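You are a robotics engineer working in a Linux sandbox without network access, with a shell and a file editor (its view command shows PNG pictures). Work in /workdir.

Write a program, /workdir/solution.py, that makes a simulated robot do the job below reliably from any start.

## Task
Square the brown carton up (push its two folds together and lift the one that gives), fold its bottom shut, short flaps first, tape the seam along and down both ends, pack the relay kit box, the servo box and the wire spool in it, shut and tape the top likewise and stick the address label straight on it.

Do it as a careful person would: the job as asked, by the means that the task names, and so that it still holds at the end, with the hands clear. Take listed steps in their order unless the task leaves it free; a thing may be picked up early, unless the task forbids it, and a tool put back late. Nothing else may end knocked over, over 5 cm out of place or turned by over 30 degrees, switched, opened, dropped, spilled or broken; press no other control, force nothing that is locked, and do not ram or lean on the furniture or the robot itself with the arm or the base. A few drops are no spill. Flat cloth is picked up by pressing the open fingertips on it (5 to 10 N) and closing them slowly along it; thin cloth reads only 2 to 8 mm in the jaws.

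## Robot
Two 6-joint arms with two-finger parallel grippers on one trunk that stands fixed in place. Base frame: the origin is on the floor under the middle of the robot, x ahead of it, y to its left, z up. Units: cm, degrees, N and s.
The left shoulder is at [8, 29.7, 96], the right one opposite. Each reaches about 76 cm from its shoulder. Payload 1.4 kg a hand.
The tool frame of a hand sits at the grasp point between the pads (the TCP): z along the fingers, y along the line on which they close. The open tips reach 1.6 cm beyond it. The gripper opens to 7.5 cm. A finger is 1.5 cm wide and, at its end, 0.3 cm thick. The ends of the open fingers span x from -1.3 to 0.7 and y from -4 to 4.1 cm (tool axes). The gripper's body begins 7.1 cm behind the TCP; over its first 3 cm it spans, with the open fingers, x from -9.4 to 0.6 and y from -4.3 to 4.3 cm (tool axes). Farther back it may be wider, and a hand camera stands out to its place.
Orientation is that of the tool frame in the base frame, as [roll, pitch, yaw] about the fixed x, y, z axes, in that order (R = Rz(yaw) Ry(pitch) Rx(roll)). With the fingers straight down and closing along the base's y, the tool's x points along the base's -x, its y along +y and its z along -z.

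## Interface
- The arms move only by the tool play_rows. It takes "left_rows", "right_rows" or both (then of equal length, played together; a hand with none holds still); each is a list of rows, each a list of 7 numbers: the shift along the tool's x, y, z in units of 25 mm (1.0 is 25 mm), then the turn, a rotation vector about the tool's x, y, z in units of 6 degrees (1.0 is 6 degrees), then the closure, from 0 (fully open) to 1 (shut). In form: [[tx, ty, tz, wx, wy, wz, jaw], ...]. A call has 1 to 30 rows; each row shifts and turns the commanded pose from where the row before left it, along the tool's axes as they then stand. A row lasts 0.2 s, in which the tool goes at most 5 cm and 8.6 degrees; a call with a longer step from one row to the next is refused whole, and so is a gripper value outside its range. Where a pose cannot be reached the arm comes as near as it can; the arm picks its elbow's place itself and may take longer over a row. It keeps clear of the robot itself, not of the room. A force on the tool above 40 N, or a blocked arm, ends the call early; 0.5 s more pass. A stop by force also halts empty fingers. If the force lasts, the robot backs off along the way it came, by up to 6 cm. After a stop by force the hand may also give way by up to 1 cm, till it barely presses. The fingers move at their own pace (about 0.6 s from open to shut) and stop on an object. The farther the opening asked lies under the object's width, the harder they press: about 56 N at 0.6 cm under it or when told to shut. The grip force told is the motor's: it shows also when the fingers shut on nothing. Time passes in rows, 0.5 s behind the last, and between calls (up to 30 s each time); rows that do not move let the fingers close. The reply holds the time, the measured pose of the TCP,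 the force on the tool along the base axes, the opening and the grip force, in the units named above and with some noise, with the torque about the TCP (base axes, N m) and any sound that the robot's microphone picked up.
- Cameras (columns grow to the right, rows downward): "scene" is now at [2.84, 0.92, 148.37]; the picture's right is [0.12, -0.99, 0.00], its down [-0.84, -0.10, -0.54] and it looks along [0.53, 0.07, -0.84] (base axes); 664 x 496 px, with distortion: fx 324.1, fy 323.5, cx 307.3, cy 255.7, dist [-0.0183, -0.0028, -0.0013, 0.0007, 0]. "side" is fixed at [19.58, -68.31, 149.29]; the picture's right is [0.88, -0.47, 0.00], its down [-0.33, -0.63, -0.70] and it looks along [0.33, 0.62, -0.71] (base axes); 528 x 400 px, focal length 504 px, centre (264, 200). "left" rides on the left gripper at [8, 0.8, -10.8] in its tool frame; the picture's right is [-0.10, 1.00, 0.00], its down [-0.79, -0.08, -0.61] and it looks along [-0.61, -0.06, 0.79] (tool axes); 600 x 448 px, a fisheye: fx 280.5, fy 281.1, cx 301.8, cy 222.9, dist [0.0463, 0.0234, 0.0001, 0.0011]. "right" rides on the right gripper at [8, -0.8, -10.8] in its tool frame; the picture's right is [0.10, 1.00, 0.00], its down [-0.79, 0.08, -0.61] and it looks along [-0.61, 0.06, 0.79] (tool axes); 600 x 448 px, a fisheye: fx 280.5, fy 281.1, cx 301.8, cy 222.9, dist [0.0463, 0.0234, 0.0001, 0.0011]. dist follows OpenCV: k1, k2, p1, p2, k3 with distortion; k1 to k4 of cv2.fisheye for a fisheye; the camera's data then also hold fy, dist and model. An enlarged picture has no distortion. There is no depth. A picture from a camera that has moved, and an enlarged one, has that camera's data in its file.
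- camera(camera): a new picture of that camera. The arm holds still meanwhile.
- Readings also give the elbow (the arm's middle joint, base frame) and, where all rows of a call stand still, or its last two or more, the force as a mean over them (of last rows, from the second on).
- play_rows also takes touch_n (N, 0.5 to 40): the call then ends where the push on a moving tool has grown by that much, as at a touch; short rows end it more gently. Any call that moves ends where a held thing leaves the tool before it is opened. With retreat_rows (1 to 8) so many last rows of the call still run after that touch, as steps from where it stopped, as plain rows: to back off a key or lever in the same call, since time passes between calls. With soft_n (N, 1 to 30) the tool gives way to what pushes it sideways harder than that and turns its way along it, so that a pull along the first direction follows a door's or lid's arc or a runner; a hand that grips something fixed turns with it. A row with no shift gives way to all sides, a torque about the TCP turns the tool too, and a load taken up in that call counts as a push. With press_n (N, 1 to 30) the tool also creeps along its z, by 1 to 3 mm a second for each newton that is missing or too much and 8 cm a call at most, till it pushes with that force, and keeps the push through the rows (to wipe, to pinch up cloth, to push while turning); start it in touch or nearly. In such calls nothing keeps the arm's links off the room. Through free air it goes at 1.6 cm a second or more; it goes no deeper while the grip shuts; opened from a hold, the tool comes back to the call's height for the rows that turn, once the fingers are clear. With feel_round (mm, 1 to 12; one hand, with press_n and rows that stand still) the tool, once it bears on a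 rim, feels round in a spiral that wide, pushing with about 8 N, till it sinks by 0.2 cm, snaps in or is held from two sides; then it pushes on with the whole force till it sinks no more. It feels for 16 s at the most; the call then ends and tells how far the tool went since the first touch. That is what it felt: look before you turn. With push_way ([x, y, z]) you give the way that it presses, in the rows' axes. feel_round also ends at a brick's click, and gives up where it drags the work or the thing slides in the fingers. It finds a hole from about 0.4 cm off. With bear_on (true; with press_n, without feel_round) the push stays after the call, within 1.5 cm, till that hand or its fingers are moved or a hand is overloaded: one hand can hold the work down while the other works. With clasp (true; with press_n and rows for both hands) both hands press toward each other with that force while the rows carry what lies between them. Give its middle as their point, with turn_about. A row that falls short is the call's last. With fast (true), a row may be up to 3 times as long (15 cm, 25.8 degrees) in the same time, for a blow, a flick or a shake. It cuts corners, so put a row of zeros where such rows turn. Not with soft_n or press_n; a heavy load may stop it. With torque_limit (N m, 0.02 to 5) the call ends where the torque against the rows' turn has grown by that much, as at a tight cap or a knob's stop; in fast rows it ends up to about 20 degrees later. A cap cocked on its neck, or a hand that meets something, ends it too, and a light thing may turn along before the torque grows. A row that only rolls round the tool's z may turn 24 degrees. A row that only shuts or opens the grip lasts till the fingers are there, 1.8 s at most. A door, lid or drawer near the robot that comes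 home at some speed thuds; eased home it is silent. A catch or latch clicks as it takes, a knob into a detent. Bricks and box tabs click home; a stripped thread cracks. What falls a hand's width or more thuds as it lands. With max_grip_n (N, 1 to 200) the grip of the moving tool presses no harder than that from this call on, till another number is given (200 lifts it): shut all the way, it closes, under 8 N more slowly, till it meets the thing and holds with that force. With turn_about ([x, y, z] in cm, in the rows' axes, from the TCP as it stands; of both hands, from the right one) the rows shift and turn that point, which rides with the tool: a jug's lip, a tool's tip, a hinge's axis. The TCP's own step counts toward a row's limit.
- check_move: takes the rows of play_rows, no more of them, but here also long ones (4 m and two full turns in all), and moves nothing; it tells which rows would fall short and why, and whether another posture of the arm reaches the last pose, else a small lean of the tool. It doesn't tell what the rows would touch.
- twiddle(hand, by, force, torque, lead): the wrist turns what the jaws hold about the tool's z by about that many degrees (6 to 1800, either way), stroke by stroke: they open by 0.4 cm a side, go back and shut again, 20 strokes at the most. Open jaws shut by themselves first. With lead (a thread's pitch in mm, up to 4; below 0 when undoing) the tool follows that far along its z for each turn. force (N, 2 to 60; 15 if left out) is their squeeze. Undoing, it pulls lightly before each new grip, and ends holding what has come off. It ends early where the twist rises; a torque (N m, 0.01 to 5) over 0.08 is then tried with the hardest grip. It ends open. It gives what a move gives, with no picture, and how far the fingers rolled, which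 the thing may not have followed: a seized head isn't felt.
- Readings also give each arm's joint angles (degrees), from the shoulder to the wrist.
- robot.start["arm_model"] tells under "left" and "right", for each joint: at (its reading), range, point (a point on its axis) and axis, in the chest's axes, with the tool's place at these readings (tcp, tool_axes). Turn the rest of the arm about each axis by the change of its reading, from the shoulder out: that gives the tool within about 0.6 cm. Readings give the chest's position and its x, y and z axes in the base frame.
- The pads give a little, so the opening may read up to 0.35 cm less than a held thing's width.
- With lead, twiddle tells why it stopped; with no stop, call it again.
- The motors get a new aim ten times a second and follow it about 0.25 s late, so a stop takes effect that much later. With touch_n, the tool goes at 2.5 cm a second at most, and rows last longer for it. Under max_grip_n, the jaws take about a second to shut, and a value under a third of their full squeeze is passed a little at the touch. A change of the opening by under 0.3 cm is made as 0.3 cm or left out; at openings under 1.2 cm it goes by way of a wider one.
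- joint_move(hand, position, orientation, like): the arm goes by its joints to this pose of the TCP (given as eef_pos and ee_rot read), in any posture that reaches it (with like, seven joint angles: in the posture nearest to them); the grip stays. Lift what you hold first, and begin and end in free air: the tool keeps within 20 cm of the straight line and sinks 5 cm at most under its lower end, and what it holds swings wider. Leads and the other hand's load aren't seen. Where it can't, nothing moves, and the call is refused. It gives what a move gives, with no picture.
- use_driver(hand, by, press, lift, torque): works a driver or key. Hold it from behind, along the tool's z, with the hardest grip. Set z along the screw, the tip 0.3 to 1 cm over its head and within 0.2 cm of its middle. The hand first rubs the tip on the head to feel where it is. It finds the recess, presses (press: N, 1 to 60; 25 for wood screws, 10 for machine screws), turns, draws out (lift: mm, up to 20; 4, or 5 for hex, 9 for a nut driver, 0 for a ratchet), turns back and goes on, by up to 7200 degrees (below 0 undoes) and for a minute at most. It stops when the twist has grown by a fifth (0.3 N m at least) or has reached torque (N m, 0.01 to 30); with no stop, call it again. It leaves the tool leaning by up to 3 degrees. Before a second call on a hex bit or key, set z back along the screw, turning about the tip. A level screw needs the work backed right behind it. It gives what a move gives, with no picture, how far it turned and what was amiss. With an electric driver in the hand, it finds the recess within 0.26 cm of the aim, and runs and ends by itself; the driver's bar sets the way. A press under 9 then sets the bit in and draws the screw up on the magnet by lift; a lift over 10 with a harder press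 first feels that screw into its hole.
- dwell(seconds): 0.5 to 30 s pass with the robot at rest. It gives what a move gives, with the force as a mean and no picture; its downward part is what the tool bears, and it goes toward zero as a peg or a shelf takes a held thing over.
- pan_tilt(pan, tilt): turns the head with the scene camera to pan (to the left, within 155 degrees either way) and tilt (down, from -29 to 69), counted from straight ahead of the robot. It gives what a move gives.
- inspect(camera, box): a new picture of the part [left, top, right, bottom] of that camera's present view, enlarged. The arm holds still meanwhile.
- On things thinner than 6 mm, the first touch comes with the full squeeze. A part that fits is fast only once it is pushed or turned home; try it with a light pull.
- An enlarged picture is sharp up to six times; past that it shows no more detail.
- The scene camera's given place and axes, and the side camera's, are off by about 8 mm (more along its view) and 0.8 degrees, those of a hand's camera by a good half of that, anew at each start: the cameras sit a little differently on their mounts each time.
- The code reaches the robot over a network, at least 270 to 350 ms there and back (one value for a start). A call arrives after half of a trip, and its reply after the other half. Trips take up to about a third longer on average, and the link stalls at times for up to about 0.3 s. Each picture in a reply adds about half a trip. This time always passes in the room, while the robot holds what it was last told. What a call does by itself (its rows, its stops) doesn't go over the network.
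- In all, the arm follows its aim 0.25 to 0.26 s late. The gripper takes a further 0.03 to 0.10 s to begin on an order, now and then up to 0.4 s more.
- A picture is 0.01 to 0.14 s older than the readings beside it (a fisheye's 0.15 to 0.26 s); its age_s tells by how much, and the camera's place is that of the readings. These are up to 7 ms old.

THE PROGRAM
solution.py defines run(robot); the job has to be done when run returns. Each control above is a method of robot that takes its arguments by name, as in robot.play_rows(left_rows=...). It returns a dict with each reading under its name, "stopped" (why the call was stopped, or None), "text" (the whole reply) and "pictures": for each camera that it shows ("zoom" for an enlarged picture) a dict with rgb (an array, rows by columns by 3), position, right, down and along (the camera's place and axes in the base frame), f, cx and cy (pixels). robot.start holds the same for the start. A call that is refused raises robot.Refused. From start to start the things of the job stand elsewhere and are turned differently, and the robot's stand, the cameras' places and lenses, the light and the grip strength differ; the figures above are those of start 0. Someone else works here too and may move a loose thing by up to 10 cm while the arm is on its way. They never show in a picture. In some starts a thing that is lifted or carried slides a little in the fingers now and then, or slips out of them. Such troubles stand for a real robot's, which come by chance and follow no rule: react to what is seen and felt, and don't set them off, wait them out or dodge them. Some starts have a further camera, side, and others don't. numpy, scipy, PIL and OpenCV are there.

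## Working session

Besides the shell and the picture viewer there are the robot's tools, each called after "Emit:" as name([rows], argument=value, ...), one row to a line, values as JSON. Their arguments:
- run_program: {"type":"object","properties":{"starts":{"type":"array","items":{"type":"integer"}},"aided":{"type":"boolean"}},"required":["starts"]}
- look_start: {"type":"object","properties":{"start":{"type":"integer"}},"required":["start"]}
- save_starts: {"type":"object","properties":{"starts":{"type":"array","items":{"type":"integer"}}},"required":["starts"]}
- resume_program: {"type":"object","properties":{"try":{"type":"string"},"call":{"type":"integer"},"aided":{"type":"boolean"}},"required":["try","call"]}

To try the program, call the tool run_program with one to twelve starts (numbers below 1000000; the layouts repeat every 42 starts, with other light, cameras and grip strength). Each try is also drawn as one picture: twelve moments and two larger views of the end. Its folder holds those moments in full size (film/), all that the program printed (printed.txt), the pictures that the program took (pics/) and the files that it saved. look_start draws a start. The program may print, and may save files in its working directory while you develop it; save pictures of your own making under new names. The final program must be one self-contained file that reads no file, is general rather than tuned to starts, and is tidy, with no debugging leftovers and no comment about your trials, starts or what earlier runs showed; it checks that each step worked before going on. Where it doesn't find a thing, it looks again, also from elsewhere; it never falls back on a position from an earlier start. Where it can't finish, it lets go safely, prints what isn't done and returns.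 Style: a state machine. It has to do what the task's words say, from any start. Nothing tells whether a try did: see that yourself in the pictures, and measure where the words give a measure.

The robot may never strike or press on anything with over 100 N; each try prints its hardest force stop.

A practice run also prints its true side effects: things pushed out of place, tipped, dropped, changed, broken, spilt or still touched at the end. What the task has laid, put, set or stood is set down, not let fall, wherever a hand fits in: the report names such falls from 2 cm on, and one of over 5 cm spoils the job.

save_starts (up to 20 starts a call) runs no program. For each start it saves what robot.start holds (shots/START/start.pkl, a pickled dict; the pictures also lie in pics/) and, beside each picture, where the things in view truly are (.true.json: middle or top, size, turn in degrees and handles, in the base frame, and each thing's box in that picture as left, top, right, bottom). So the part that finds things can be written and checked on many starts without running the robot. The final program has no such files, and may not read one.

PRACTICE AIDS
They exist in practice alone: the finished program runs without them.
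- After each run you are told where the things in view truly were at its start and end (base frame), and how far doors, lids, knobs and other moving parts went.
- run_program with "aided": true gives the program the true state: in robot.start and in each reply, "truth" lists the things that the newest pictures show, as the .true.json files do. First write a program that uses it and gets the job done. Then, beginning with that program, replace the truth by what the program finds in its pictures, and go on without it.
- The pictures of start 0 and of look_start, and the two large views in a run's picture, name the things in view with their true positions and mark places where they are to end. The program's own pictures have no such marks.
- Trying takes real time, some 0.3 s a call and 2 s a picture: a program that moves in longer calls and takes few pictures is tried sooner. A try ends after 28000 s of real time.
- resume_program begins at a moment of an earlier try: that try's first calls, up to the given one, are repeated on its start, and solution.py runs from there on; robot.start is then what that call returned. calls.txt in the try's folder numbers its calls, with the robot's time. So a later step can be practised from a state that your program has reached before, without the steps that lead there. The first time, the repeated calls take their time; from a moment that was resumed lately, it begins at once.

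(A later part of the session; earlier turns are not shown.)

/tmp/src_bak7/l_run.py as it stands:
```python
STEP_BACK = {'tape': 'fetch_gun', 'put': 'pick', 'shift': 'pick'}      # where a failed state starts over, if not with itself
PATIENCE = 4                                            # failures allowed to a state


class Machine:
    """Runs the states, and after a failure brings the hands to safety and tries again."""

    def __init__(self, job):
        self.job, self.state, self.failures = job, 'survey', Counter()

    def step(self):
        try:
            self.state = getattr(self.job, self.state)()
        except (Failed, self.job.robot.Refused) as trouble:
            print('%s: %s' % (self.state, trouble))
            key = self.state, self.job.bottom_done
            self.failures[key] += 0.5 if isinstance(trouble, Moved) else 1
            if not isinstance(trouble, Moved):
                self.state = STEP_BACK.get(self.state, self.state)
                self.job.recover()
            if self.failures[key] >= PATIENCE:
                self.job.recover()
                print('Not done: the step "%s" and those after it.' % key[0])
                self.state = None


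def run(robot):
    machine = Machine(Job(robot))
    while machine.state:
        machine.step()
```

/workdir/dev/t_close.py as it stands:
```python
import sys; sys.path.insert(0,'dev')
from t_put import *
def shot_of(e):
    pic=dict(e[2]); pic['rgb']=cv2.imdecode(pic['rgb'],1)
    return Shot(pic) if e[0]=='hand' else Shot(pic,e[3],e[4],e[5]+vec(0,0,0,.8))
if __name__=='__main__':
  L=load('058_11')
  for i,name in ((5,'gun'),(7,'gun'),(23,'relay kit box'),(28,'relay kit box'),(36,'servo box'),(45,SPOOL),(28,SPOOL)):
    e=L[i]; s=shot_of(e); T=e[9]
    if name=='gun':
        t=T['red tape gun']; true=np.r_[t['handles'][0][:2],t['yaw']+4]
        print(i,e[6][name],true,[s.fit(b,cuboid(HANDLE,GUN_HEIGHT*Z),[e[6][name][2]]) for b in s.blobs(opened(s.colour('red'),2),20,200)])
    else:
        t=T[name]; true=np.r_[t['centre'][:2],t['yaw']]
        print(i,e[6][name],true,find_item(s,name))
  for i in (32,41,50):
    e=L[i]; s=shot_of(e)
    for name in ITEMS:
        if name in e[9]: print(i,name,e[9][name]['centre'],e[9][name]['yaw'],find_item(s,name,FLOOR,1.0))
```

```bash
cd /workdir; cat src/h_tools.py; cat src/l_run.py
```

```text
# ---------------------------------------------------------------- planning the work with the gun, the goods and the label

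Grip = namedtuple('Grip', 'at R')                       # the tool's pose in the axes of the thing that it holds
WORK_GRIP = Grip(vec(4.0, 0, -0.2), pointing(180, 110))
ROLLER, GUN_MIDDLE, GUN_WEIGHT = vec(23.2, -4.57, 0), vec(12.1, 0.7, 0), 4.2
GUN_BALLS = np.array([(x, 0, 0, 2) for x in (-4.5, -1.5)] + [(12.9 + 3 * cos(a), 1.45 + 3 * sin(a), 0, 2.9) for a in range(0, 360, 60)]
                     + [(19.4, -2.4, 0, 2.6), (23.2, -4.6, 1.5, 1.3), (23.2, -4.6, -1.5, 1.3)])
FAR_WALL, FIRST_STRETCH, NEAR_WALL, CUTTING = 92, 78, 27, 56        # how steeply the gun points down
TAPE_DOWN = 4.8                                         # how far the roller runs down each end
GUN_COURSE = [(15.5, 5, FAR_WALL), (15.5, -TAPE_DOWN, FAR_WALL), (12, -TAPE_DOWN, FAR_WALL), (12, 1.2, FAR_WALL),
              (3, 1.2, FIRST_STRETCH), (-2, 1.2, 52), (-7, 1.2, NEAR_WALL), (-14, 0, NEAR_WALL),
              (-12, -TAPE_DOWN - 1, NEAR_WALL), (-12, -TAPE_DOWN - 1, CUTTING), (-16, -1, CUTTING), (-16, 6, CUTTING)]
SLOTS = {'relay kit box': vec(5.5, 4.2), 'servo box': vec(1.2, -4.3), SPOOL: vec(-2.9, 4.1)}
LET_GO, GRASP_X = 0.9, 3.0
LABEL_BITE, LABEL_SIDE = 1.7, 2.6
LABEL_BALLS = np.array([(x, y, z, 2.5) for y in (-2, 2) for x, z in ((0, 4), (1, 7), (3, 10))])
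LAYING = [(-1.8, 10, 22), (-1.8, 6, 22), (-3, 4, 24), (-3.7, 2, 26), (-3.95, 0.3, 28), (-3.95, 0.9, 28), (-8, 1.5, 28), (-14, 7, 28)]
PINNING = [(4, 5)] * 4 + [(4, 4), (4, 0.3), (4, 0.3), (1, 0.3)]


def in_tool(grip, points):
    """Points or balls of a held thing in the tool's axes."""
    return np.concatenate([(points[..., :3] - grip.at) @ grip.R, points[..., 3:]], -1)


def gun_grasp(place, grip, lift=0.0):
    return placed(grip.at + (GUN_HEIGHT + lift) * Z, place), rz(place[2]) @ grip.R


def backed(pose, distance):
    return pose[0] - distance * pose[1][..., 2], pose[1]


def laden(pose, grip, share=1.0):
    """The pose to command while the right hand bears a share of the gun's weight."""
    return pressing(RIGHT, pose, share * GUN_WEIGHT * Z, in_tool(grip, GUN_MIDDLE))


def one_course(hand, poses, cost=0.0, opening=0.0, load=()):
    return Courses(hand, np.array([[p for p, _ in poses]]), np.array([[R for _, R in poses]]), cost, opening, load)


def plan_gun_grasp(room, carton, place, grip):
    grasp = gun_grasp(place, grip)
    poses = [backed(grasp, 7), grasp, gun_grasp(place, grip, 7)]
    return one_course(RIGHT, poses, opening=6).clear(room.boxes('gun') + [carton.hull()], part=BEYOND_FINGERS).best()


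def gun_gap(place, boxes, lift=0.0):
    return gap(np.c_[placed(GUN_BALLS[:, :3] + (GUN_HEIGHT + lift) * Z, place), GUN_BALLS[:, 3]], boxes)


def plan_gun_move(room, carton, place, goal):
    """The right hand takes the lying gun, with its camera toward the tail, and lays it down elsewhere."""
    goal = vec(*goal[:2], place[2] + wrap(goal[2] - place[2]))
    boxes, plans = room.boxes('gun')[1:] + [carton.hull()], []
    way = np.linspace(place, goal, 5)
    gaps = [gun_gap(spot, boxes, 3) for spot in way]
    if min(gaps) < min(gaps[0], gaps[-1], 1) - 0.7:
        return None
    for pitch in (90, 80, 70, 60, 50):
        grip = Grip(vec(2.6, 0, -0.3), pointing(0, pitch))
        ends = gun_grasp(place, grip), gun_grasp(goal, grip)
        poses = [backed(ends[0], 7), ends[0], *[gun_grasp(spot, grip, 3) for spot in way], ends[1], backed(ends[1], 7)]
        plans.append(top([one_course(RIGHT, poses, (90 - pitch) / 80, 6).clear(boxes, part=BEYOND_FINGERS).best()], grip))
    return top(plans)


def plan_gun_parking(room, carton):
    """Where the gun is to lie: out of the carton's way, and so that the hand can take it the way it is used."""
    place = room.places['gun']
    x, y, angle = grid((5, 0, -5, -10, -15), (10, 5, 0, -5, -10, -15), range(-110, 111, 10))
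    rolls, turned = placed(ROLL, place) + np.c_[x, y, 0 * x] @ rz(room.edge[2]).T, rz(place[2] + angle)
    balls = rolls[:, None] + (GUN_BALLS[:, :3] - ROLL) @ np.swapaxes(turned, 1, 2)
    crowding = np.maximum(34 - np.linalg.norm(balls[..., :2] - TAPING_PLACE[:2], axis=-1).min(-1), 0)
    order = np.argsort(4 * np.hypot(x, y) + np.abs(angle) / 2 + 10 * crowding)
    goals = [np.r_[(rolls[k] - turned[k] @ ROLL)[:2], place[2] + angle[k]] for k in order if room.on_table(rolls[k]) > 7]

    def plan(goal):
        clear = gun_gap(goal, room.boxes('gun')[1:] + [carton.hull()]) > 1.5
        return clear and weakest(plan_gun_grasp(room, carton, goal, WORK_GRIP), lambda: plan_gun_move(room, carton, place, goal))

    return first_good(goals, plan, 1.8, 500)[0]


def gun_pose(carton, x, y, z, steepness):
    """The tool's pose with the gun's roller at a point counted from the middle of the carton's top."""
    R = carton.R @ ry(steepness) @ rx(90) @ WORK_GRIP.R
    return carton.on_top(x, y, z) - R @ in_tool(WORK_GRIP, ROLLER), R


def plan_tape(room, carton):
    """The gun's course over the seam; the left hand first straddles the seam, then holds the carton at its side."""
    shut, boxes = carton.folded(WALLS, 90), room.boxes('gun')
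    gun = one_course(RIGHT, [gun_pose(shut, x, 0, z, e) for x, z, e in GUN_COURSE], 0, 2.2, in_tool(WORK_GRIP, GUN_BALLS))
    gun = gun.clear(boxes).best()
    if not gun:
        return None
    x, yaw, pitch = grid((-6.3, -7), range(15, 46, 5), range(25, 61, 5))
    R = (shut.R @ pointing(-yaw, pitch))[:, None]
    tips = shut.on_top(0, 0) + x[:, None, None] * shut.R[:, 0] + vec(7, 3, 0.3)[:, None] * Z
    straddle = Courses(LEFT, tips - R @ TIP, R, yaw / 150 + np.abs(pitch - 35) / 100, 7.5)
    straddle.clear(carton.folded(LONG, 50).panels([4, 6]), [0], BEYOND_FINGERS, slack=0.5)
    x, yaw, pitch, roll = grid((-6, -3, 0), range(40, 91, 10), range(20, 51, 5), range(-60, 1, 20))
    R = (shut.R @ pointing(-yaw, pitch, roll))[:, None]
    tips = shut.on_top(0, 6) + x[:, None, None] * shut.R[:, 0] + vec(3, 0.3)[:, None] * Z
    aside = Courses(LEFT, tips - R @ TIP, R, np.abs(pitch - 35) / 100)
    holds = []
    for courses, others in ((straddle, gun.balls[:5]), (aside, gun.balls[4:])):
        plans = courses.clear(boxes + [shut.hull()], part=BEYOND_FINGERS).ranked(40)
        apart = [ball_gap(plan.balls[-1], others).min() for plan in plans]
        holds.append(top(plan._replace(score=min(plan.score, room)) for plan, room in zip(plans, apart) if room > 0))
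    if all(holds):
        return Plan(min(gun.score, *[hold.score for hold in holds]), {LEFT: holds[0].poses[LEFT] + holds[1].poses[LEFT], **gun.poses})


def item_balls(name):
    half = ITEMS[name][1]
    if name == SPOOL:
        return np.array([(1.1 * cos(a), 1.1 * sin(a), 0, 1.6) for a in range(0, 360, 60)])
    return np.c_[CUBE[::2] * (half - half[2]) * vec(1, 1, 0), [half[2]] * 4]


def packed_boxes(carton):
    return [Box(carton.at(*place, FLOOR - DEPTH / 2 + ITEMS[name][1][2]), ITEMS[name][1], carton.R)
            for name, place in carton.contents.items()]


def item_grip(name, lean, spin=0, off=0.0):
    return Grip(rz(spin) @ vec(-off, 0, ITEMS[name][1][2] - 0.3), rz(spin) @ ry(lean) @ DOWN)


def grip_width(name, grip):
    return 2 * np.abs(grip.R[:, 1]) @ ITEMS[name][1]


def plan_pick(room, carton, name, hand, grip, place=None, tilts=(0, -10, 10)):
    """From above a thing down to it and up again; a hand that is a little tilted rights the thing as it grips."""
    place = room.places[name] if place is None else place
    yaw, tilt = grid(range(0, 360, 15) if name == SPOOL else place[2] + vec(0, 180), tilts)
    R = (rz(yaw) @ grip.R @ rx(tilt))[:, None]
    p = placed((ITEMS[name][1][2] + vec(0, 0, 5, 0)[:, None]) * Z, place) + (rz(yaw) @ grip.at)[:, None]
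    p -= vec(5, 0, 0, 2.5)[:, None] * R[..., 2]
    boxes = room.boxes(name) + (carton.panels() if carton else [])
    courses = Courses(hand, p, R, np.abs(tilt) / 15, 7.5)
    return courses.clear(boxes[1:], weight=1.5).clear(boxes[:1], part=BEYOND_FINGERS).best()


def slots_for(carton, name):
    """The places on the floor that are kept for a thing; the first thing packed settles which way round they lie."""
    first = next(iter(ITEMS))
    if name == first:
        return SLOTS[name] * np.array([(1, 1), (-1, 1)])
    slot = SLOTS[name] * np.where(carton.contents[first] < 0, -1, 1)
    return slot * np.array([(1, 1), (1 if name == SPOOL else -1, 1)])


def plan_put(room, carton, name, hand, grip):
    """From above the carton down to a slot on its floor.

    The hand leans back, so that its camera passes the flaps, and tilts off the wall, which its finger may nudge."""
    half = ITEMS[name][1]
    which, tilt, nod, drop, ahead = (a[:, None] for a in grid((0, 1), (14, 21, 28), (0, 7, 14), (0, 0.5), (-0.8, 0, 0.8)))
    x, y = np.moveaxis(slots_for(carton, name)[which.astype(int)], -1, 0)
    turned = carton.R @ rx(np.sign(y) * tilt) @ rz(90 + 90 * np.sign(x)) @ ry(nod)
    low = vec(DEPTH + FLAP + 2, 15, 12, 9, 5, FLOOR) + drop * vec(0, 0, 0, 0, 0, 1) - DEPTH / 2
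    local = np.stack([x + np.sign(x) * ahead * vec(1, 1, 1, 0.6, 0, 0), y - np.sign(y) * vec(1.9, 1.9, 1.9, 1.9, 1.1, 0.6),
                      low + np.abs(turned[..., 2, :]) @ half], -1)
    cost = nod / 60 + drop / 4 + np.abs(tilt - 18) / 40 + np.abs(ahead) / 20
    courses = Courses(hand, carton.centre + local @ carton.R.T + turned @ grip.at, turned @ grip.R,
                      cost[:, 0], 2 * half[1] + LET_GO, in_tool(grip, item_balls(name)))
    sides, ends = carton.panels([0, 2, 4, 6], 6), carton.panels([1, 3, 5, 7], 6)
    courses.clear(sides + ends, slice(4)).clear(ends, slice(4, 6), slack=0.5)
    courses.clear(sides, slice(4, 6), BEYOND_FINGERS).clear(sides, slice(4, 6), slack=1.2)
    return courses.clear(packed_boxes(carton), [5], weight=2, slack=0.2).clear(room.boxes(name)[1:]).best(1.5)


def packing_picks(room, carton, name, hand):
    """The picks whose grips may do for packing; their goals are those grips."""
    grips = [item_grip(name, lean, 0, GRASP_X - abs(SLOTS[name][0])) for lean in (20, 15, 10, 5, 0)]
    picks = [top([plan_pick(room, carton, name, hand, grip)], grip) for grip in grips]
    return [pick for pick in picks if pick and pick.score > 0.6]


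def plan_item(room, carton, name, hand):
    """The pick whose grip suits the putting down best."""
    return top(weakest(pick, lambda: plan_put(room, carton, name, hand, pick.goal)) for pick in packing_picks(room, carton, name, hand))


def any_picks(room, carton, name, place=None):
    """The best picks by any hand and grip; their goals are those grips."""
    grips = [item_grip(name, lean, spin) for lean in range(-50, 31, 10) for spin in ((0, 90) if name == 'servo box' else (0,))]
    picks = [top([plan_pick(room, carton, name, hand, grip, place)], grip) for hand in HANDS for grip in grips]
    picks = [pick for pick in picks if pick and pick.score > 0.2]
    return sorted(picks, key=lambda pick: grip_width(name, pick.goal) / 2 - pick.score - pick.goal.R[2, 0])[:4]


def plan_nudge(room, carton, name):
    """A fingertip on top of a thing slides it to where a hand can take it; the first and last poses are above it."""
    place, height, balls = room.places[name], ITEMS[name][1][2], item_balls(name)
    boxes = room.boxes(name) + [carton.hull()]
    yaw, pitch = grid(range(-90, 91, 15), range(40, 91, 10))
    R = pointing(yaw, pitch)[:, None]

    def plan(spot):
        gaps = [gap(np.c_[placed(balls[:, :3] + height * Z, at), balls[:, 3]], boxes[1:] + [PLATE]) for at in np.linspace(place, spot, 5)]
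        if min(gaps) < min(gaps[0], 1) - 0.3 or room.on_table(placed(Z, spot)) < 5:
            return None
        tips = np.array([placed((2 * height + z) * Z, at) for at, z in ((place, 4), (place, 0), (spot, 0), (spot, 4))])
        slide = top(Courses(hand, tips - R @ TIP, R, (90 - pitch) / 100).clear(boxes).best() for hand in HANDS)
        return weakest(slide, lambda: top(any_picks(room, carton, name, spot)))

    ways = [heading(-place) + turn for turn in (0, 30, -30, 60, -60, 90, -90, 130, -130)]
    return first_good([place + distance * rz(way) @ X for distance in (6, 10) for way in ways], plan, 1.2)[1]


def plan_shift(room, carton, name, packer):
    """Takes a thing by any grip to a spot where it lies better for packing; the goal is that grip and that spot."""
    picks = any_picks(room, carton, name)
    radius, bearing, yaw = grid(range(26, 46, 4), range(-100, 101, 8), (90, 60, 120, 30, 150, 0))
    spots = np.c_[shoulder_base(packer)[:2] + radius[:, None] * rz(bearing)[:, :2, 0], bearing + yaw]
    balls = np.c_[spots[:, :2], TABLE + 2 + 0 * yaw, 5 + 0 * yaw]
    station = stations(room, carton, PACKING_PLACE[packer])[0]
    free = np.minimum(gap(balls[:, None], room.boxes(name)[1:] + [carton.hull(), station.hull(), PLATE]), room.on_table(balls[:, :3]) - 4)
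    cost = np.abs(radius - 35) / 4 + np.abs(yaw - 90) / 40 - np.minimum(free, 6)
    cost += np.linalg.norm(spots[:, :2] - room.places[name][:2], axis=1) / 10

    def plan(spot):
        again = plan_pick(room, station, name, packer, item_grip(name, 10), spot, [0])
        return again and top(top([weakest(pick, lambda: again, lambda: plan_pick(room, carton, name, *pick.poses, pick.goal, spot, [0]))],
                                 (pick.goal, spot)) for pick in picks)

    return picks and first_good([spots[k] for k in np.argsort(cost) if free[k] > 0.5], plan, min(1.2, picks[0].score), 150)[1]


def plan_peel(room, carton, twist):
    """The left hand takes the label by its free end and lifts it off the feeder."""
    place, pitch = room.places['label'], vec(22, 27, 32, 17)
    R = (pointing(place[2], pitch) @ twist)[:, None]
    way = np.array([(-5.5, 0, 1.5), (-2.7, 0, 0), (0, 0, 0), (-1, 0, 1), (-4, 0, 4), (-7, 0, 9)])
    tips = placed(way + vec(LABEL_BITE - LABEL[0], 0, FEED_HEIGHT - 0.2), place)
    courses = Courses(LEFT, tips - R @ TIP, R, np.abs(pitch - 22) / 30, 5)
    return courses.clear(room.boxes() + [carton.hull()], part=BEYOND_FINGERS).clear(room.solids('label')[:1], part=FINGERS).best()


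def plan_stick(room, carton, twist):
    """The left hand lays the label along the carton's top, where the right fingertip pins it."""
    boxes, plans = room.boxes() + [carton.hull()], []
    yaw, pitch = grid(range(-30, 121, 15), range(35, 81, 15))
    R = pointing(yaw, pitch)[:, None]
    for y in (LABEL_SIDE, -LABEL_SIDE):
        lay = one_course(LEFT, [tip_at(carton.on_top(x, y, z), carton.R @ pointing(0, slope) @ twist) for x, z, slope in LAYING], 0, 1.2)
        tips = np.array([carton.on_top(x, y, z) for x, z in PINNING])
        pin = Courses(RIGHT, tips - R @ TIP, R, (80 - pitch) / 200)
        plans.append(best_pair(*[courses.clear(boxes, part=BEYOND_FINGERS) for courses in (lay, pin)], 12))
    return top(plans)


def plan_label(room, carton):
    """The peeling whose grip suits the sticking best; the goal is how the hand is turned on the label."""
    plans = []
    for swing, roll in zip(*grid((0, 20, -20, 35, -35, 50, -50), (90, -90))):
        twist, cost = rz(roll) @ ry(swing), abs(swing) / 35
        if not plans or 2 - cost > top(plans).score:
            plan = weakest(plan_peel(room, carton, twist), lambda: plan_stick(room, carton, twist))
            plans += [plan._replace(score=plan.score - cost, goal=twist)] if plan else []
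    return top(plans)


STEP_BACK = {'tape': 'fetch_gun', 'put': 'check_in', 'nudge': 'pick', 'shift': 'pick', 'turn_round': 'pick', 'fold_long': 'fold_short'}
PATIENCE, MOST_VISITS = 4, 24                           # failures allowed to a state, and how often it may run at all


class Machine:
    """Runs the states. After a failure it brings the hands to safety and starts that state, or the one before, over."""

    def __init__(self, job):
        self.job, self.state, self.upset = job, 'survey', False
        self.failures, self.visits = Counter(), Counter()

    def step(self):
        key = self.state, self.job.bottom_done
        self.visits[key] += 1
        if self.failures[key] >= PATIENCE or self.visits[key] > MOST_VISITS:
            return self.give_up()
        try:
            if self.upset:
                self.job.recover()
                self.upset = False
            self.state = getattr(self.job, self.state)()
        except Moved as change:
            print('%s: %s' % (self.state, change))
        except Exception as trouble:
            print('%s: %s' % (self.state, trouble))
            self.failures[key] += 1
            self.state, self.upset = STEP_BACK.get(self.state, self.state), True

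    def give_up(self):
        print('Not done: the step "%s" and those after it.' % self.state)
        self.state = None
        for action in (self.job.recover, lambda: self.job.arms.grip(HANDS, 0)):
            try:
                action()
            except Exception as trouble:
                print('While letting go: %s' % trouble)


def run(robot):
    machine = Machine(Job(robot))
    while machine.state:
        machine.step()
```

```bash
cd /workdir; cat src/j_worker.py; cat src/c_motion.py
```

```text
# ---------------------------------------------------------------- what all steps share

RAISED = vec(0, -10, 60, 35, 90, 0)                     # joint angles that leave the table in view
LEANING = vec(20, 40, 35, 10, 90, 0)                    # and such that uncover what lies beside the shoulder
FINDERS = {'gun': find_gun, 'label': find_label, **{name: lambda shot, name=name: find_item(shot, name) for name in ITEMS}}
Held = namedtuple('Held', 'name grip place')            # the place is where it can be set down


class Worker:
    """Looks at the carton and the things, moves the carton, and takes up and sets down things."""

    def __init__(self, robot):
        self.robot, self.room, self.carton, self.held = robot, Room(), None, {}
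        self.gun_home, self.doubted = None, np.zeros(3)
        self.arms = Arms(robot, lambda: self.room.boxes() + (self.carton.panels() if self.carton else []))
        self.eyes = Eyes(robot, self.arms)

    def raise_arms(self, *hands):
        goals = {hand: forward(hand, RAISED)[2:] for hand in hands or HANDS}
        far = {hand: goal for hand, goal in goals.items() if np.linalg.norm(goal[0] - self.arms.aim[hand][0]) > 3}
        if far:
            self.arms.travel(far)
        for hand in goals:
            self.arms.resettle(hand)

    def look(self, *guesses, refolded=False):
        """Finds how the carton stands, close to a guess if it can, else by a search of the table; returns the picture."""
        guesses = guesses or (self.carton,)
        for attempt in range(4):
            centre = guesses[0].centre
            fit = CartonFit(self.eyes.close_up(centre, 24), centre)
            seen = max((fit.best(guess, guess.loose_flaps(refolded)) for guess in guesses), key=fit.score)
            if fit.doubt(seen) < 0.2 and np.linalg.norm(seen.centre - centre) < 6:
                self.carton = seen
                return fit.shot
            self.raise_arms()
            pan = heading(centre) + (0, 25, -25, 0)[attempt]
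            guesses = (seen,) if fit.doubt(seen) < 0.2 else find_carton(self.eyes.turn_head(pan, 57), self.carton) or guesses
        raise Failed('the carton is not to be made out')

    def still_there(self):
        """Looks again when the hands have come near, as the carton may have been moved meanwhile."""
        before = self.carton
        fit = CartonFit(self.eyes.close_up(before.centre, 24), before.centre)
        seen = fit.best(before, rigid=True)
        if np.abs(seen.points - before.points)[WALLS].max() > 1.3 and fit.score(seen) > fit.score(before) + 15:
            self.carton = seen
            raise Moved('the carton has been moved')

    def views(self):
        """Pictures of the table: wide ones from side to side, enlarged ones, and such with an arm out of the way."""
        for pan in (0, 40, -40):
            yield self.eyes.turn_head(pan, 57)
        for x, y in ((32, 20), (56, 16), (44, -14), (46, -46), (60, 44)):
            yield self.eyes.close_up(vec(x, y, TABLE), 23)
        for hand in (RIGHT, LEFT):
            self.arms.travel({hand: forward(hand, LEANING)[2:]})
            yield self.eyes.turn_head(70 * SIGN[hand], 57)
            yield self.eyes.close_up(vec(16, 55 * SIGN[hand], TABLE), 23)
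            self.raise_arms(hand)

    def find(self, name):
        """Looks for a thing where it was last seen, then all round; behind the carton it counts as being where it was."""
        self.raise_arms()
        finder, last = FINDERS[name], self.room.places.get(name)

        def closely(rough):
            return finder(self.eyes.close_up(placed(ROLL * 0.7 if name == 'gun' else 3 * Z, rough), 19 if name == 'gun' else 14))

        place = None if last is None else closely(last)
        hidden = last is not None and self.eyes.view.hides(self.carton.hull(), placed(3 * Z, last))
        if place is None:
            rough = first_found(map(finder, islice(self.views(), 2 if hidden else None)))
            if rough is None and not hidden:
                raise Failed('the %s is not to be seen' % name)
            place = last if rough is None else first_found((closely(rough), rough))
        self.room.places[name] = place

    def close_look(self, hand, name):
        """How far a thing lies from where it is thought to be, as the hand above it sees it."""
        place = self.room.places[name]
        seen = find_near(self.eyes.from_hand(hand), name, place)
        off = np.zeros(3) if seen is None else seen - place
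        if seen is None or np.linalg.norm(off[:2]) > 2.5 or abs(off[2]) > 20:
            doubted, self.doubted = self.doubted, place
            if np.linalg.norm(doubted[:2] - place[:2]) > 1:
                raise Moved('the %s is not where it was' % name)
        return off * (X + Y)

    # -- moving the carton

    def approach(self, plan, jaw):
        self.arms.travel({hand: poses[0] for hand, poses in plan.poses.items()}, jaw)
        self.still_there()

    def play(self, plan, steps, **options):
        return self.arms.follow([{hand: poses[k] for hand, poses in plan.poses.items()} for k in steps], **options)

    def by_flaps(self, plan, pause=None, seconds=0):
        """Takes hold of flaps, goes through the plan and lets go."""
        hands, count, before = list(plan.poses), len(next(iter(plan.poses.values()))), self.carton
        self.approach(plan, 1 - FLAP_OPEN[bool(before.tilt)] / 7.5)
        self.play(plan, [1], step=1.2)
        if before.tilt:
            self.arms.grip(hands, 0.7)
            self.play(plan, [2], step=0.5, jaws=dict.fromkeys(hands, 0.82), jaws_over=(0, 0.6))
        held = self.arms.grip(hands, 1) > 0.1
        if held:
            self.play(plan, range(2, pause or count - 1), step=1.5)
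            if pause:
                self.arms.wait(seconds)
                self.play(plan, range(pause, count - 1), step=1.5)
            self.carton = plan.goal
        self.arms.grip(hands, 0.55)
        self.play(plan, [-1 if held else 0], step=1.5)
        self.raise_arms(*hands)
        self.look(*((self.carton, before) if before.tilt else ()))
        if not held:
            raise Failed('the flap was missed')

    def by_clasp(self, plan):
        """Carries the carton between the fingertips."""
        self.approach(plan, 1)
        self.play(plan, [1], step=0.6)
        courses = [{hand: poses[k] for hand, poses in plan.poses.items()} for k in range(1, len(plan.poses[LEFT]) - 1)]
        force = 9 if self.carton.flaps[4:].min() > 80 or self.carton.flaps[:4].min() > 80 else 4
        self.arms.follow([{hand: pressing(hand, pose, force * unit(poses[OTHER[hand]][0] - pose[0])) for hand, pose in poses.items()}
                          for poses in courses], step=1)
        before, self.carton = self.carton, plan.goal
        self.play(plan, [-2, -1], step=0.6)
        self.raise_arms()
        self.look(plan.goal, before)

    def bring(self, ideal, plan, good=1.0, spread=30):
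        """Takes the carton to a place where `plan` can be done, if it isn't at one, and returns that plan."""
        for attempt in range(4):
            self.carton = self.carton.facing(ideal[2])
            made = plan(self.carton)
            if attempt == 3 or made and made.score >= good:
                break
            move = partial(plan_move, self.room, self.carton)
            goal, way = first_good(stations(self.room, self.carton, ideal, spread), lambda goal: weakest(move(goal), lambda: plan(goal)), good + 0.4)
            if not made and attempt < 2 and (not way or move(goal).score < 0.3):
                halfway = self.carton.toward(self.carton.but(place=ideal), 0.5)
                way = top([way, first_good(stations(self.room, self.carton, halfway.place, 10), move)[1]])
            if not way or made and made.score > way.score - 0.3:
                break
            (self.by_flaps if len(way.poses) == 1 else self.by_clasp)(way)
            good = min(good, way.score / 2)
        if not made:
            raise Failed('there is no room to work on the carton')
        return made

    # -- taking up and setting down

    def take_up(self, hand, name, grip, poses, width):
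        """Goes down through the first two poses and shuts the jaws on a thing of that width."""
        arms = self.arms
        arms.travel({hand: poses[0]}, 0.2 if name == 'gun' else 0)
        off = self.close_look(hand, name)
        arms.line(hand, *[(p + off, R) for p, R in poses[:2]], step=1)
        if not (2 * ITEMS[SPOOL][1][2] if name == SPOOL else width) - 0.7 < arms.grip([hand], 1) < width + 0.7:
            arms.grip([hand], 0)
            arms.line(hand, poses[0], step=1.5)
            raise Failed('the %s was missed' % name)
        self.held[hand] = Held(name, grip, self.room.places.pop(name) + off)
        arms.load[hand] = in_tool(grip, GUN_BALLS + vec(0, 0, 0, 1.5) if name == 'gun' else item_balls(name))

    def let_go(self, hand, opening):
        self.arms.grip([hand], max(0, 1 - opening / 7.5))
        self.arms.load[hand] = ()
        return self.held.pop(hand)

    def check_hold(self, hand):
        if self.arms.opening(hand) < 1:
            raise Failed('the %s has slipped from the hand' % self.let_go(hand, 7.5).name)

    def take_gun(self, grip):
        place = self.room.places['gun']
        grasp = gun_grasp(place, grip)
        self.take_up(RIGHT, 'gun', grip, [backed(grasp, 7), grasp], 2 * HANDLE[1])
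        self.gun_home = place if self.gun_home is None else self.gun_home
        self.arms.line(RIGHT, laden(gun_grasp(self.held[RIGHT].place, grip, 3), grip), step=0.7)

    def lay_gun(self, place):
        """Lowers the gun from just above a place, until the table bears it, and lets go."""
        grip = self.held[RIGHT].grip
        self.arms.line(RIGHT, laden(gun_grasp(place, grip, 2.5), grip), step=1)
        self.check_hold(RIGHT)
        self.arms.line(RIGHT, laden(gun_grasp(place, grip), grip, 0.5), gun_grasp(place, grip, -0.2), step=0.4)
        self.let_go(RIGHT, 6)
        self.room.places['gun'] = place
        self.arms.line(RIGHT, backed(gun_grasp(place, grip), 7), step=1.5)

    def move_gun(self, goal):
        plan = plan_gun_move(self.room, self.carton, self.room.places['gun'], goal)
        if not plan:
            raise Failed('there is no room to move the gun')
        self.take_gun(plan.goal)
        self.arms.line(RIGHT, *[laden(pose, plan.goal) for pose in plan.poses[RIGHT][2:-2]], step=1.2)
        self.lay_gun(goal)
        self.find('gun')

    def set_down(self, hand, place=None):
        """Sets down what a hand holds, at a place or else where it was taken from."""
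        name, grip, home = self.held[hand]
        place = home if place is None else place
        if name == 'gun':
            above = [laden(gun_grasp(place, grip, lift), grip) for lift in (19, 15, 11, 7)]      # high, in case its nose droops
            self.arms.travel({RIGHT: next((pose for pose in above if inverse(RIGHT, *pose)[1] > 5), above[-1])})
            self.lay_gun(place)
        else:
            plan = plan_pick(self.room, self.carton, name, hand, grip, place)
            if not plan:
                raise Failed('there is no room to set the %s down' % name)
            self.arms.travel({hand: plan.poses[hand][2]})
            self.check_hold(hand)
            self.arms.line(hand, plan.poses[hand][1], step=0.7)
            self.let_go(hand, 7.5)
            self.room.places[name] = place
            self.arms.line(hand, plan.poses[hand][0], step=1.5)

    def recover(self):
        """Takes the push off the work, lifts the hands, sets down what they hold and looks at the carton."""
        arms = self.arms
        low = {hand: arms.pose(hand) for hand in HANDS if arms.balls(hand)[:, 2].min() < TABLE + 24}
        if RIGHT in low and RIGHT in self.held and self.held[RIGHT].name == 'gun':
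            low[RIGHT] = laden(low[RIGHT], self.held[RIGHT].grip)
        if low:
            on_flaps = {hand: 0.7 for hand in low if 0.15 < arms.opening(hand) < 0.6}
            arms.follow([low], step=0.7, jaws=on_flaps)
            arms.follow([{hand: (p + 7 * Z, R) for hand, (p, R) in low.items()}], step=1)
        for hand in list(self.held):
            self.check_hold(hand)
            self.set_down(hand)
        self.raise_arms()
        if self.carton:
            self.look(refolded=True)


class Stroke:
    """Runs the gun's roller over the carton: x counts toward its far end and z from its top."""

    def __init__(self, arms, eyes, carton):
        self.arms, self.eyes, self.carton = arms, eyes, carton
        self.side, self.aside, self.heard = 0.0, 0.0, ''        # aside: how far the roller is beside its reading

    def roller(self):
        return self.arms.point(RIGHT, in_tool(WORK_GRIP, ROLLER))

    def sight(self):
        """Sees by how much the roller is off the seam beyond what the arm's readings tell; says whether it is near."""
        off = find_roller(self.eyes.close_up(self.roller(), 14), self.roller(), self.arms.pose(RIGHT)[1] @ WORK_GRIP.R[2])
        if off is not None:
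            self.step_aside(self.aside - off @ self.carton.R[:, 1])
        return off is not None and abs(self.aside) < 3.5

    def step_aside(self, by):
        self.side, self.aside = self.side + by, self.aside - by

    def command(self, x, z, steepness, push=(0, 0)):
        pose = laden(gun_pose(self.carton, x, self.side, z, steepness), WORK_GRIP)
        return pressing(RIGHT, pose, self.carton.R @ vec(push[0], 0, push[1]), in_tool(WORK_GRIP, ROLLER))

    def go(self, x, z, steepness, push=(0, 0), step=0.5):
        """Goes there, pushing along x and z with so many newtons, and returns the x and z that it got to."""
        if not self.arms.line(RIGHT, self.command(x, z, steepness, push), step=step):
            raise Failed('the gun is held up')
        self.heard += ''.join(re.findall('heard:.*', self.arms.reply['text']))
        x, y, z = (self.roller() - self.carton.on_top(0, 0)) @ self.carton.R
        self.side = np.clip(self.side - 0.35 * np.clip(y + self.aside, -1, 1), -4, 4)
        return x, z

    def up_far_end(self):
        """Rolls up the far wall, lifts over its edge and starts along the top; returns the height of the top."""
        for push, shift in ((7, 0), (9, 1.3), (9, -2.6)):
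            self.step_aside(shift)
            self.go(15, -TAPE_DOWN, FAR_WALL, step=1)
            self.go(14, -TAPE_DOWN, FAR_WALL)
            x, _ = self.go(12, -TAPE_DOWN, FAR_WALL, (-push, 0))
            if x < 8:
                raise Failed('the roller does not meet the far end')
            wall, _ = self.go(x, -1.4, FAR_WALL, (-push, 0))
            if 'rip' in self.heard:
                break
        else:
            raise Failed('the tape does not stick')
        self.go(wall, -0.3, FAR_WALL, (-5, 0))
        self.go(wall, 0.3, FAR_WALL, (-3, 0))
        self.go(wall + 1, 0.6, FAR_WALL)
        self.go(wall + 1, 2.9, FAR_WALL)
        x, _ = self.go(wall - 0.9, 2.9, FAR_WALL)
        _, z = self.go(2 * wall - 2.2 - x, 1, FAR_WALL - 2, (0, -3))
        z = self.along([wall - 1.6, wall - 3.2], [FAR_WALL - 3, FAR_WALL - 6], z)
        self.sight()
        return self.along((5, 3), (82, FIRST_STRETCH), z)

    def along(self, places, slopes, z):
        """Rolls along the top, each step pressing anew from the height that it has found."""
        for x, steepness in zip(places, slopes):
            _, z = self.go(x, z, steepness, (0, -8), 0.7)
        return z

    def down_near_end(self, z):
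        level, edge = self.along(np.linspace(1, -7, 5), np.linspace(FIRST_STRETCH, NEAR_WALL, 6)[1:], z), -7
        for along in np.arange(-8, -16, -0.5):
            x, z = self.go(along, level, NEAR_WALL, (0, -8 if along > -10 else -7))
            edge = x if z > level - 0.25 else edge
            if z < level - 0.8:
                break
        for push, shift in ((7, 0), (9, 1.3), (9, -2.6)):
            self.step_aside(shift)
            self.go(edge - 2.4, level - 2.6, NEAR_WALL)
            self.heard = ''
            wall, _ = self.go(edge - 1.6, level - 2.8, NEAR_WALL, (push, 0))
            self.go(wall, level - 1.5 - TAPE_DOWN, NEAR_WALL, (push, 0))
            if 'rip' in self.heard:
                break
        stuck = 'rip' in self.heard
        for steepness in (40, 48, CUTTING, CUTTING + 8):
            if self.heard.rfind('snap') <= self.heard.rfind('rip'):
                self.go(wall, level - 1.5 - TAPE_DOWN, steepness, (5, 0))
        for x, z, steepness in GUN_COURSE[-2:]:
            self.go(x, z, steepness, step=1)
        return stuck and self.heard.rfind('snap') > self.heard.rfind('rip')


# ---------------------------------------------------------------- moving the arms

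class Arms:
    """Keeps the commanded poses, plans ways round obstacles and plays them as rows.

    Its poses are true ones: the errors of the arms are added to readings and taken from commands."""

    def __init__(self, robot, obstacles):
        self.robot, self.obstacles, self.reply = robot, obstacles, robot.start
        ARM_ERRORS.update(dict.fromkeys(HANDS, np.zeros(9)))
        self.aim = {hand: self.pose(hand) for hand in HANDS}
        self.jaw = {hand: 0.0 for hand in HANDS}
        self.load = {hand: () for hand in HANDS}
        self.astray = set()                             # hands whose commanded pose is only roughly known
        self.random = np.random.default_rng(0)

    def reading(self, hand):
        R = Rotation.from_euler('xyz', self.reply[hand + '_ee_rot'], degrees=True).as_matrix()
        return np.array(self.reply[hand + '_eef_pos']), R

    def pose(self, hand):
        return as_true(hand, self.reading(hand), ARM_ERRORS[hand])

    def set_errors(self, hand, errors):
        self.aim[hand] = as_true(hand, as_read(hand, self.aim[hand]), errors)
        ARM_ERRORS[hand] = errors

    def point(self, hand, local=TIP):
        p, R = self.pose(hand)
        return p + R @ local

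    def opening(self, hand):
        return self.reply[hand + '_grip_width']

    def balls(self, hand):
        return arm_balls(hand, inverse(hand, *self.pose(hand))[0], self.opening(hand), self.load[hand])

    def play(self, paths, jaws=None, jaws_over=(0, 0), **options):
        """Plays lists of poses for one or both hands; the jaws change over the given share of them.

        Returns whether every row ran."""
        count = max(len(path) for path in paths.values())
        before, rows = dict(self.jaw), {}
        self.jaw.update(jaws or {})
        for hand, path in paths.items():
            path = list(zip(*nearest_pose(hand, inverse(hand, *map(np.array, zip(*path)))[0])))
            paths[hand] = path = [self.aim[hand]] + path + path[-1:] * (count - len(path))
            jaw = np.interp(np.arange(1, count + 1) / count, np.add(jaws_over, [-1e-6, 0]), [before[hand], self.jaw[hand]])
            told = list(zip(*as_read(hand, tuple(map(np.array, zip(*path))))))
            rows[hand] = [[*map(float, a[1].T @ (b[0] - a[0]) / 2.5), *map(float, rotvec(a[1].T @ b[1]) / 6), float(j)]
                          for a, b, j in zip(told, told[1:], jaw)]
            self.aim[hand] = path[-1]
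        for first in range(0, count, 30):
            try:
                self.reply = self.robot.play_rows(**{h + '_rows': r[first:first + 30] for h, r in rows.items()}, **options)
            except self.robot.Refused:
                self.reply = {**self.robot.dwell(seconds=0.5), 'stopped': 'refused'}
            if self.reply['stopped'] or 'out of reach' in self.reply['text']:
                halted = HANDS if self.reply['stopped'] else paths
                self.astray.update(halted)
                self.aim.update({hand: self._stop_on(hand, paths.get(hand), first) for hand in halted})
                return False
        return True

    def _stop_on(self, hand, path, first):
        """Where on its path the commanded pose of a hand stands after a call that ended early."""
        short = re.search(r'(\w+) hand out of reach.*?row (\d+).*?short by ([\d.]+) cm', self.reply['text'])
        if short and not self.reply['stopped']:
            a, b = path[first + int(short[2]) - 1:][:2]
            lag = float(short[3]) / max(np.linalg.norm(b[0] - a[0]), 0.1) if short[1] == hand else 0
            return [a, *between(a, b, 10)][round(10 * max(1 - lag, 0))]
        return self.pose(hand)

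    def follow(self, stations, step=2.5, jaws=None, **options):
        """Goes in straight lines through stations, each a dict of poses for the hands that move."""
        last, paths = dict(self.aim), {hand: [] for hand in stations[0]}
        for station in stations:
            count = max(steps_between(last[hand], station[hand], step, 3 * min(step, 2.5)) for hand in paths)
            for hand in paths:
                paths[hand] += between(last[hand], station[hand], count)
            last = station
        return self.play(paths, jaws, **options)

    def line(self, hand, *poses, jaw=None, **options):
        return self.follow([{hand: pose} for pose in poses], jaws=None if jaw is None else {hand: jaw}, **options)

    def shift(self, hand, by, **options):
        return self.line(hand, (self.aim[hand][0] + by, self.aim[hand][1]), **options)

    def grip(self, hands, jaw, **options):
        """Opens or shuts the jaws of hands at rest; returns the narrowest opening."""
        for _ in range(2):
            if self.play({hand: [self.aim[hand]] * 4 for hand in hands}, dict.fromkeys(hands, jaw), **options):
                break
        return min(self.opening(hand) for hand in hands)

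    def wait(self, seconds):
        self.reply = self.robot.dwell(seconds=seconds)

    def resettle(self, hand):
        """Makes the commanded pose of a hand in free air known again."""
        if hand in self.astray:
            (p, R), q = as_read(hand, self.aim[hand]), inverse(hand, *self.aim[hand])[0] - ARM_ERRORS[hand][:6]
            self.reply = self.robot.joint_move(hand=hand, position=p.tolist(), like=np.insert(q, 2, 0).tolist(),
                                               orientation=Rotation.from_matrix(R).as_euler('xyz', degrees=True).tolist())
            self.astray.discard(hand)

    def travel(self, goals, jaw=None, room=2.0):
        """Takes hands to poses by ways that keep clear of everything: together where they can, else one after the other."""
        for _ in range(3):
            paths = {hand: self._path(hand, goal, jaw, room) for hand, goal in goals.items()}
            count = max(len(path) for path in paths.values())
            if len(paths) == 2:
                balls = [arm_balls(hand, np.array([inverse(hand, *pose)[0] for pose in path + path[-1:] * (count - len(path))]),
                                   7.5, self.load[hand])[:, ::2] for hand, path in paths.items()]
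                if ball_gap(*balls).min() < 4:
                    for hand, goal in goals.items():
                        self.travel({hand: goal}, jaw, room)
                    return
            late = 1 - 2 / max(count, 2)
            if self.play(paths, None if jaw is None else dict.fromkeys(goals, jaw), (late, late)):
                return
            room += 1
        raise Failed('an arm is blocked')

    def _path(self, hand, goal, jaw, room):
        opening = self.opening(hand) if jaw is None else max(self.opening(hand), 7.5 * (1 - jaw))
        end, spare = inverse(hand, *goal)
        if spare < 0:
            raise Failed('a pose is out of reach')
        way, path = self._find_way(hand, inverse(hand, *self.aim[hand])[0], end, opening, room), []
        for a, b in zip(way, way[1:]):
            count = max(1, int(np.abs(np.radians(b - a) * LEVERS).max() / 6))
            while True:
                poses = list(zip(*forward(hand, np.linspace(a, b, count + 1))[2:]))
                if all(steps_between(u, v, 4.2, 7.7) == 1 for u, v in zip(poses, poses[1:])):
                    break
                count += 1 + count // 6
            path += poses[1:] + poses[-1:]
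        return path

    def _find_way(self, hand, start, end, opening, room):
        boxes, other = self.obstacles(), self.balls(OTHER[hand])[TIP_BALLS::2] + vec(0, 0, 0, 1)

        def gaps(q):
            balls = arm_balls(hand, q, opening, self.load[hand])
            own = [body_gap(hand, q, opening), ball_gap(balls, other), outreach(hand, q) - 6]
            return np.stack([gap(balls, [box]) for box in boxes + [PLATE]] + own, -1)

        def sweep(a, b):
            return np.linalg.norm(np.radians(b - a) * LEVERS, axis=-1)

        ends = [(q, gaps(q) - 0.3) for q in (start, end)]

        def free(a, b):
            q = np.linspace(a, b, 2 + int(sweep(a, b) / 1.5))
            need = np.minimum(room, np.minimum(*[g + 0.1 * sweep(e, q)[:, None] for e, g in ends]))
            return bool((gaps(q) >= need).all())

        if free(start, end):
            return [start, end]
        trees = [[(start, None)], [(end, None)]]
        for attempt in range(1500):
            tree, opposite = trees[attempt % 2], trees[1 - attempt % 2]
            root = tree[self.random.integers(len(tree))][0]
            target = root + self.random.normal(size=6) * vec(1, 1, 1, 1.5, 1.5, 2) * self.random.uniform(3, 25)
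            if attempt < 8:
                p, R = forward(hand, tree[0][0])[2:]
                target = inverse(hand, p + (4 + 2 * attempt) * (Z if attempt % 4 < 2 else -R[:, 2]), R)[0]
            target = np.clip(target, *joint_ends(hand, 6))
            target[2], target[4] = max(target[2], 30), np.clip(target[4], 15, 165)
            near = min(tree, key=lambda node: sweep(node[0], target))
            if not free(near[0], target):
                continue
            tree.append((target, near))
            meet = min(opposite, key=lambda node: sweep(node[0], target))
            if free(target, meet[0]):
                way = self._branch(tree[-1])[::-1] + self._branch(meet)
                way = way[::-1] if attempt % 2 else way
                short = [0]
                while short[-1] < len(way) - 1:
                    here = short[-1]
                    short.append(next(k for k in range(len(way) - 1, here, -1) if k == here + 1 or free(way[here], way[k])))
                return [way[k] for k in short]
        raise Failed('no free way for the %s arm' % hand)

    @staticmethod
    def _branch(node):
        way = []
        while node:
            way.append(node[0])
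            node = node[1]
        return way
```

```bash
cd /workdir; ls runs | tail -20; cat runs/073_start38/log.txt | tail -40; cat dev/st.py; cat dev/mockall.sh; cat tools/build.py
```

```text
072_start25
072_start30
072_start32
072_start33
072_start34
072_start35
072_start37
072_start40
073_start0
073_start1
073_start2
073_start21
073_start23
073_start25
073_start3
073_start34
073_start36
073_start38
073_start39
073_start41
  bring [  40.7   -3.3 -131.6] 1.8 cpu0
  see [  40.6   -3.3 -130.7] t0 c92 f[ 0 89 -2 88 90 90 90 90] off [-0.1  0.   0.9]
  in rel[ 5.2  3.4  1.9 -3.3  0. ] ser[-1.6 -4.3  2.  -1.3  4. ] wir[-2.8  4.   1.9 28.7  7. ]
fold_long @423 t=1160
  see [ 42.7 -14.9 -49.9] t0 c90 f[ 0 89 -2 88 90 90 90 90] off [-1.3  0.1 -0.9]
  in rel[ 5.7  3.6  1.9 -4.1  0. ] ser[-1.3 -4.   2.  -2.1  4. ] wir[-2.4  4.3  1.9 27.9  6. ]
  bring [ 42.7 -14.9 -49.9] 1.1 cpu4
  see [ 43.  -14.8 -49.9] t0 c90 f[52 89 -2 88 90 90 90 90] off [0.3 0.1 0. ]
  in rel[ 5.7  3.7  1.9 -4.1  0. ] ser[-1.2 -4.   2.  -2.1  4. ] wir[-2.3  4.4  1.9 27.9  6. ]
fold_long @452 t=1249
  bring [ 43.  -14.8 -49.9] 1.1 cpu0
  see [ 42.7 -14.8 -49. ] t0 c91 f[53 89 52 88 90 90 90 90] off [-0.3  0.   0.9]
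  in rel[ 5.8  3.7  1.9 -4.   0. ] ser[-1.1 -4.   2.  -1.   4. ] wir[-2.2  4.4  1.9 29.   6. ]
fold_long @472 t=1311
fetch_gun @473 t=1312
  bring [ 42.7 -14.8 -49. ] 1.4 cpu0
  close gun [-0.1 -0.1]
tape @483 t=1332
  aside 0.7 True
  aside 0.8 True
  see [62.3  5.1 24.1] t0 c81 f[90 90 90 90 90 90 90 90] off [19.6 19.9 73.1]
  in rel[ 4.2 -3.   3.  -7.1 32. ] ser[-3.2 -2.4  2.9 -4.1 32. ] wir[-2.2  1.9  5.2 15.9 32. ]
tape: the tape is not laid all along
fetch_gun @545 t=1485 ('rip', 17) ('snap', 2) ('thud', 2)
  see [62.   5.1 23.5] t0 c80 f[62 90 67 90 90 90 90 90] off [-0.3 -0.  -0.6]
  in rel[ 4.6 -3.   3.  -6.5 32. ] ser[-2.9 -2.5  2.9 -3.5 32. ] wir[-1.9  1.7  5.2 16.5 32. ]
fetch_gun: there is no room to work on the carton
fetch_gun @550 t=1522
  in rel[ 4.5 -3.   3.  -6.5 32. ] ser[-2.9 -2.5  2.9 -3.5 32. ] wir[-1.9  1.7  5.2 16.5 32. ]
fetch_gun: there is no room to work on the carton
fetch_gun @557 t=1560
  in rel[ 4.5 -3.   3.  -6.5 32. ] ser[-2.9 -2.5  2.9 -3.5 32. ] wir[-1.9  1.7  5.2 16.5 32. ]
fetch_gun: there is no room to work on the carton
fetch_gun @564 t=1599
  in rel[ 4.4 -3.   3.  -6.5 32. ] ser[-3.  -2.5  2.9 -3.5 32. ] wir[-2.   1.8  5.2 16.5 32. ]
fetch_gun: there is no room to work on the carton
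fetch_gun @571 t=1638
Not done: the step "fetch_gun" and those after it.
  in rel[ 4.6 -2.9  3.  -5.9 32. ] ser[-2.8 -2.5  2.9 -2.9 32. ] wir[-1.9  1.8  5.2 17.1 32. ]
end None @576 t=1645 real=2172 cpu=393
import sys,pickle; sys.path.insert(0,'/workdir/dev')
from t_close import *
from builtins import print
def states(run):
    f=open('/workdir/runs/%s/state4.pkl'%run.replace('_','_start'),'rb'); L=[]
    while True:
        try: L.append(pickle.load(f))
        except EOFError: return L
def state_at(run,name,nth=0):
    e=[e for e in states(run) if e[8]==name][nth]; r=Room(); r.__dict__.update(e[3]); return r,Carton(*e[2]),e
_sa=state_at
def state_at(run,name,nth=0):
    r,c,e=_sa(run,name,nth); ARM_ERRORS.update({h: np.r_[v, np.zeros(9 - len(v))] for h, v in e[9].items()}); return r,c,e
#!/bin/bash
# dev/mockall.sh END layouts... : dry runs on two cores, short report
cd /workdir; export OMP_NUM_THREADS=1 OPENBLAS_NUM_THREADS=1; E=$1; shift; rm -f /tmp/mock_*.txt
printf '%s\n' "$@" | xargs -P2 -I{} sh -c "python3 dev/mock2.py $E {} > /tmp/mock_{}.txt 2>&1"
for n in "$@"; do cat /tmp/mock_$n.txt | tr -d '\n' | sed 's/\[\[[^]]*\] \(1\.[0-9]\|2\.0\|0\.[6-9]\)\]//g; s/ | \(park_gun\|true_up\|fetch_gun\|tape\|check_in\|put\|return_gun\|check_label\|smooth\|stick\|turn_round\)//g; s/Done: the label is 0 degrees off the seam./ OK/; s/  */ /g; s/\. / /g; s/ | /,/g; s/fold_long/L/g; s/fold_short/S/g; s/square_up/sq/g; s/stand_up/up/g; s/turn_over/T/g; s/pick/p/g; s/ ,/,/g'; echo; done
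"""build.py -> dev/prog.py;  build.py final -> solution.py;  build.py dev 'python code' -> solution.py with the harness"""
import glob,sys
s=''.join(open(f).read() for f in sorted(glob.glob('/workdir/src/*.py'))).rstrip()+'\n'
open('/workdir/dev/prog.py','w').write(s)
if sys.argv[1:2]==['final']: open('/workdir/solution.py','w').write(s)
if sys.argv[1:2]==['dev']: open('/workdir/solution.py','w').write(s+open('/workdir/dev/harness.py').read()+'\n'.join(open(a).read() if a.endswith('.py') else a for a in sys.argv[2:])+'\n')
print(len(s.split('\n')),'lines')
```

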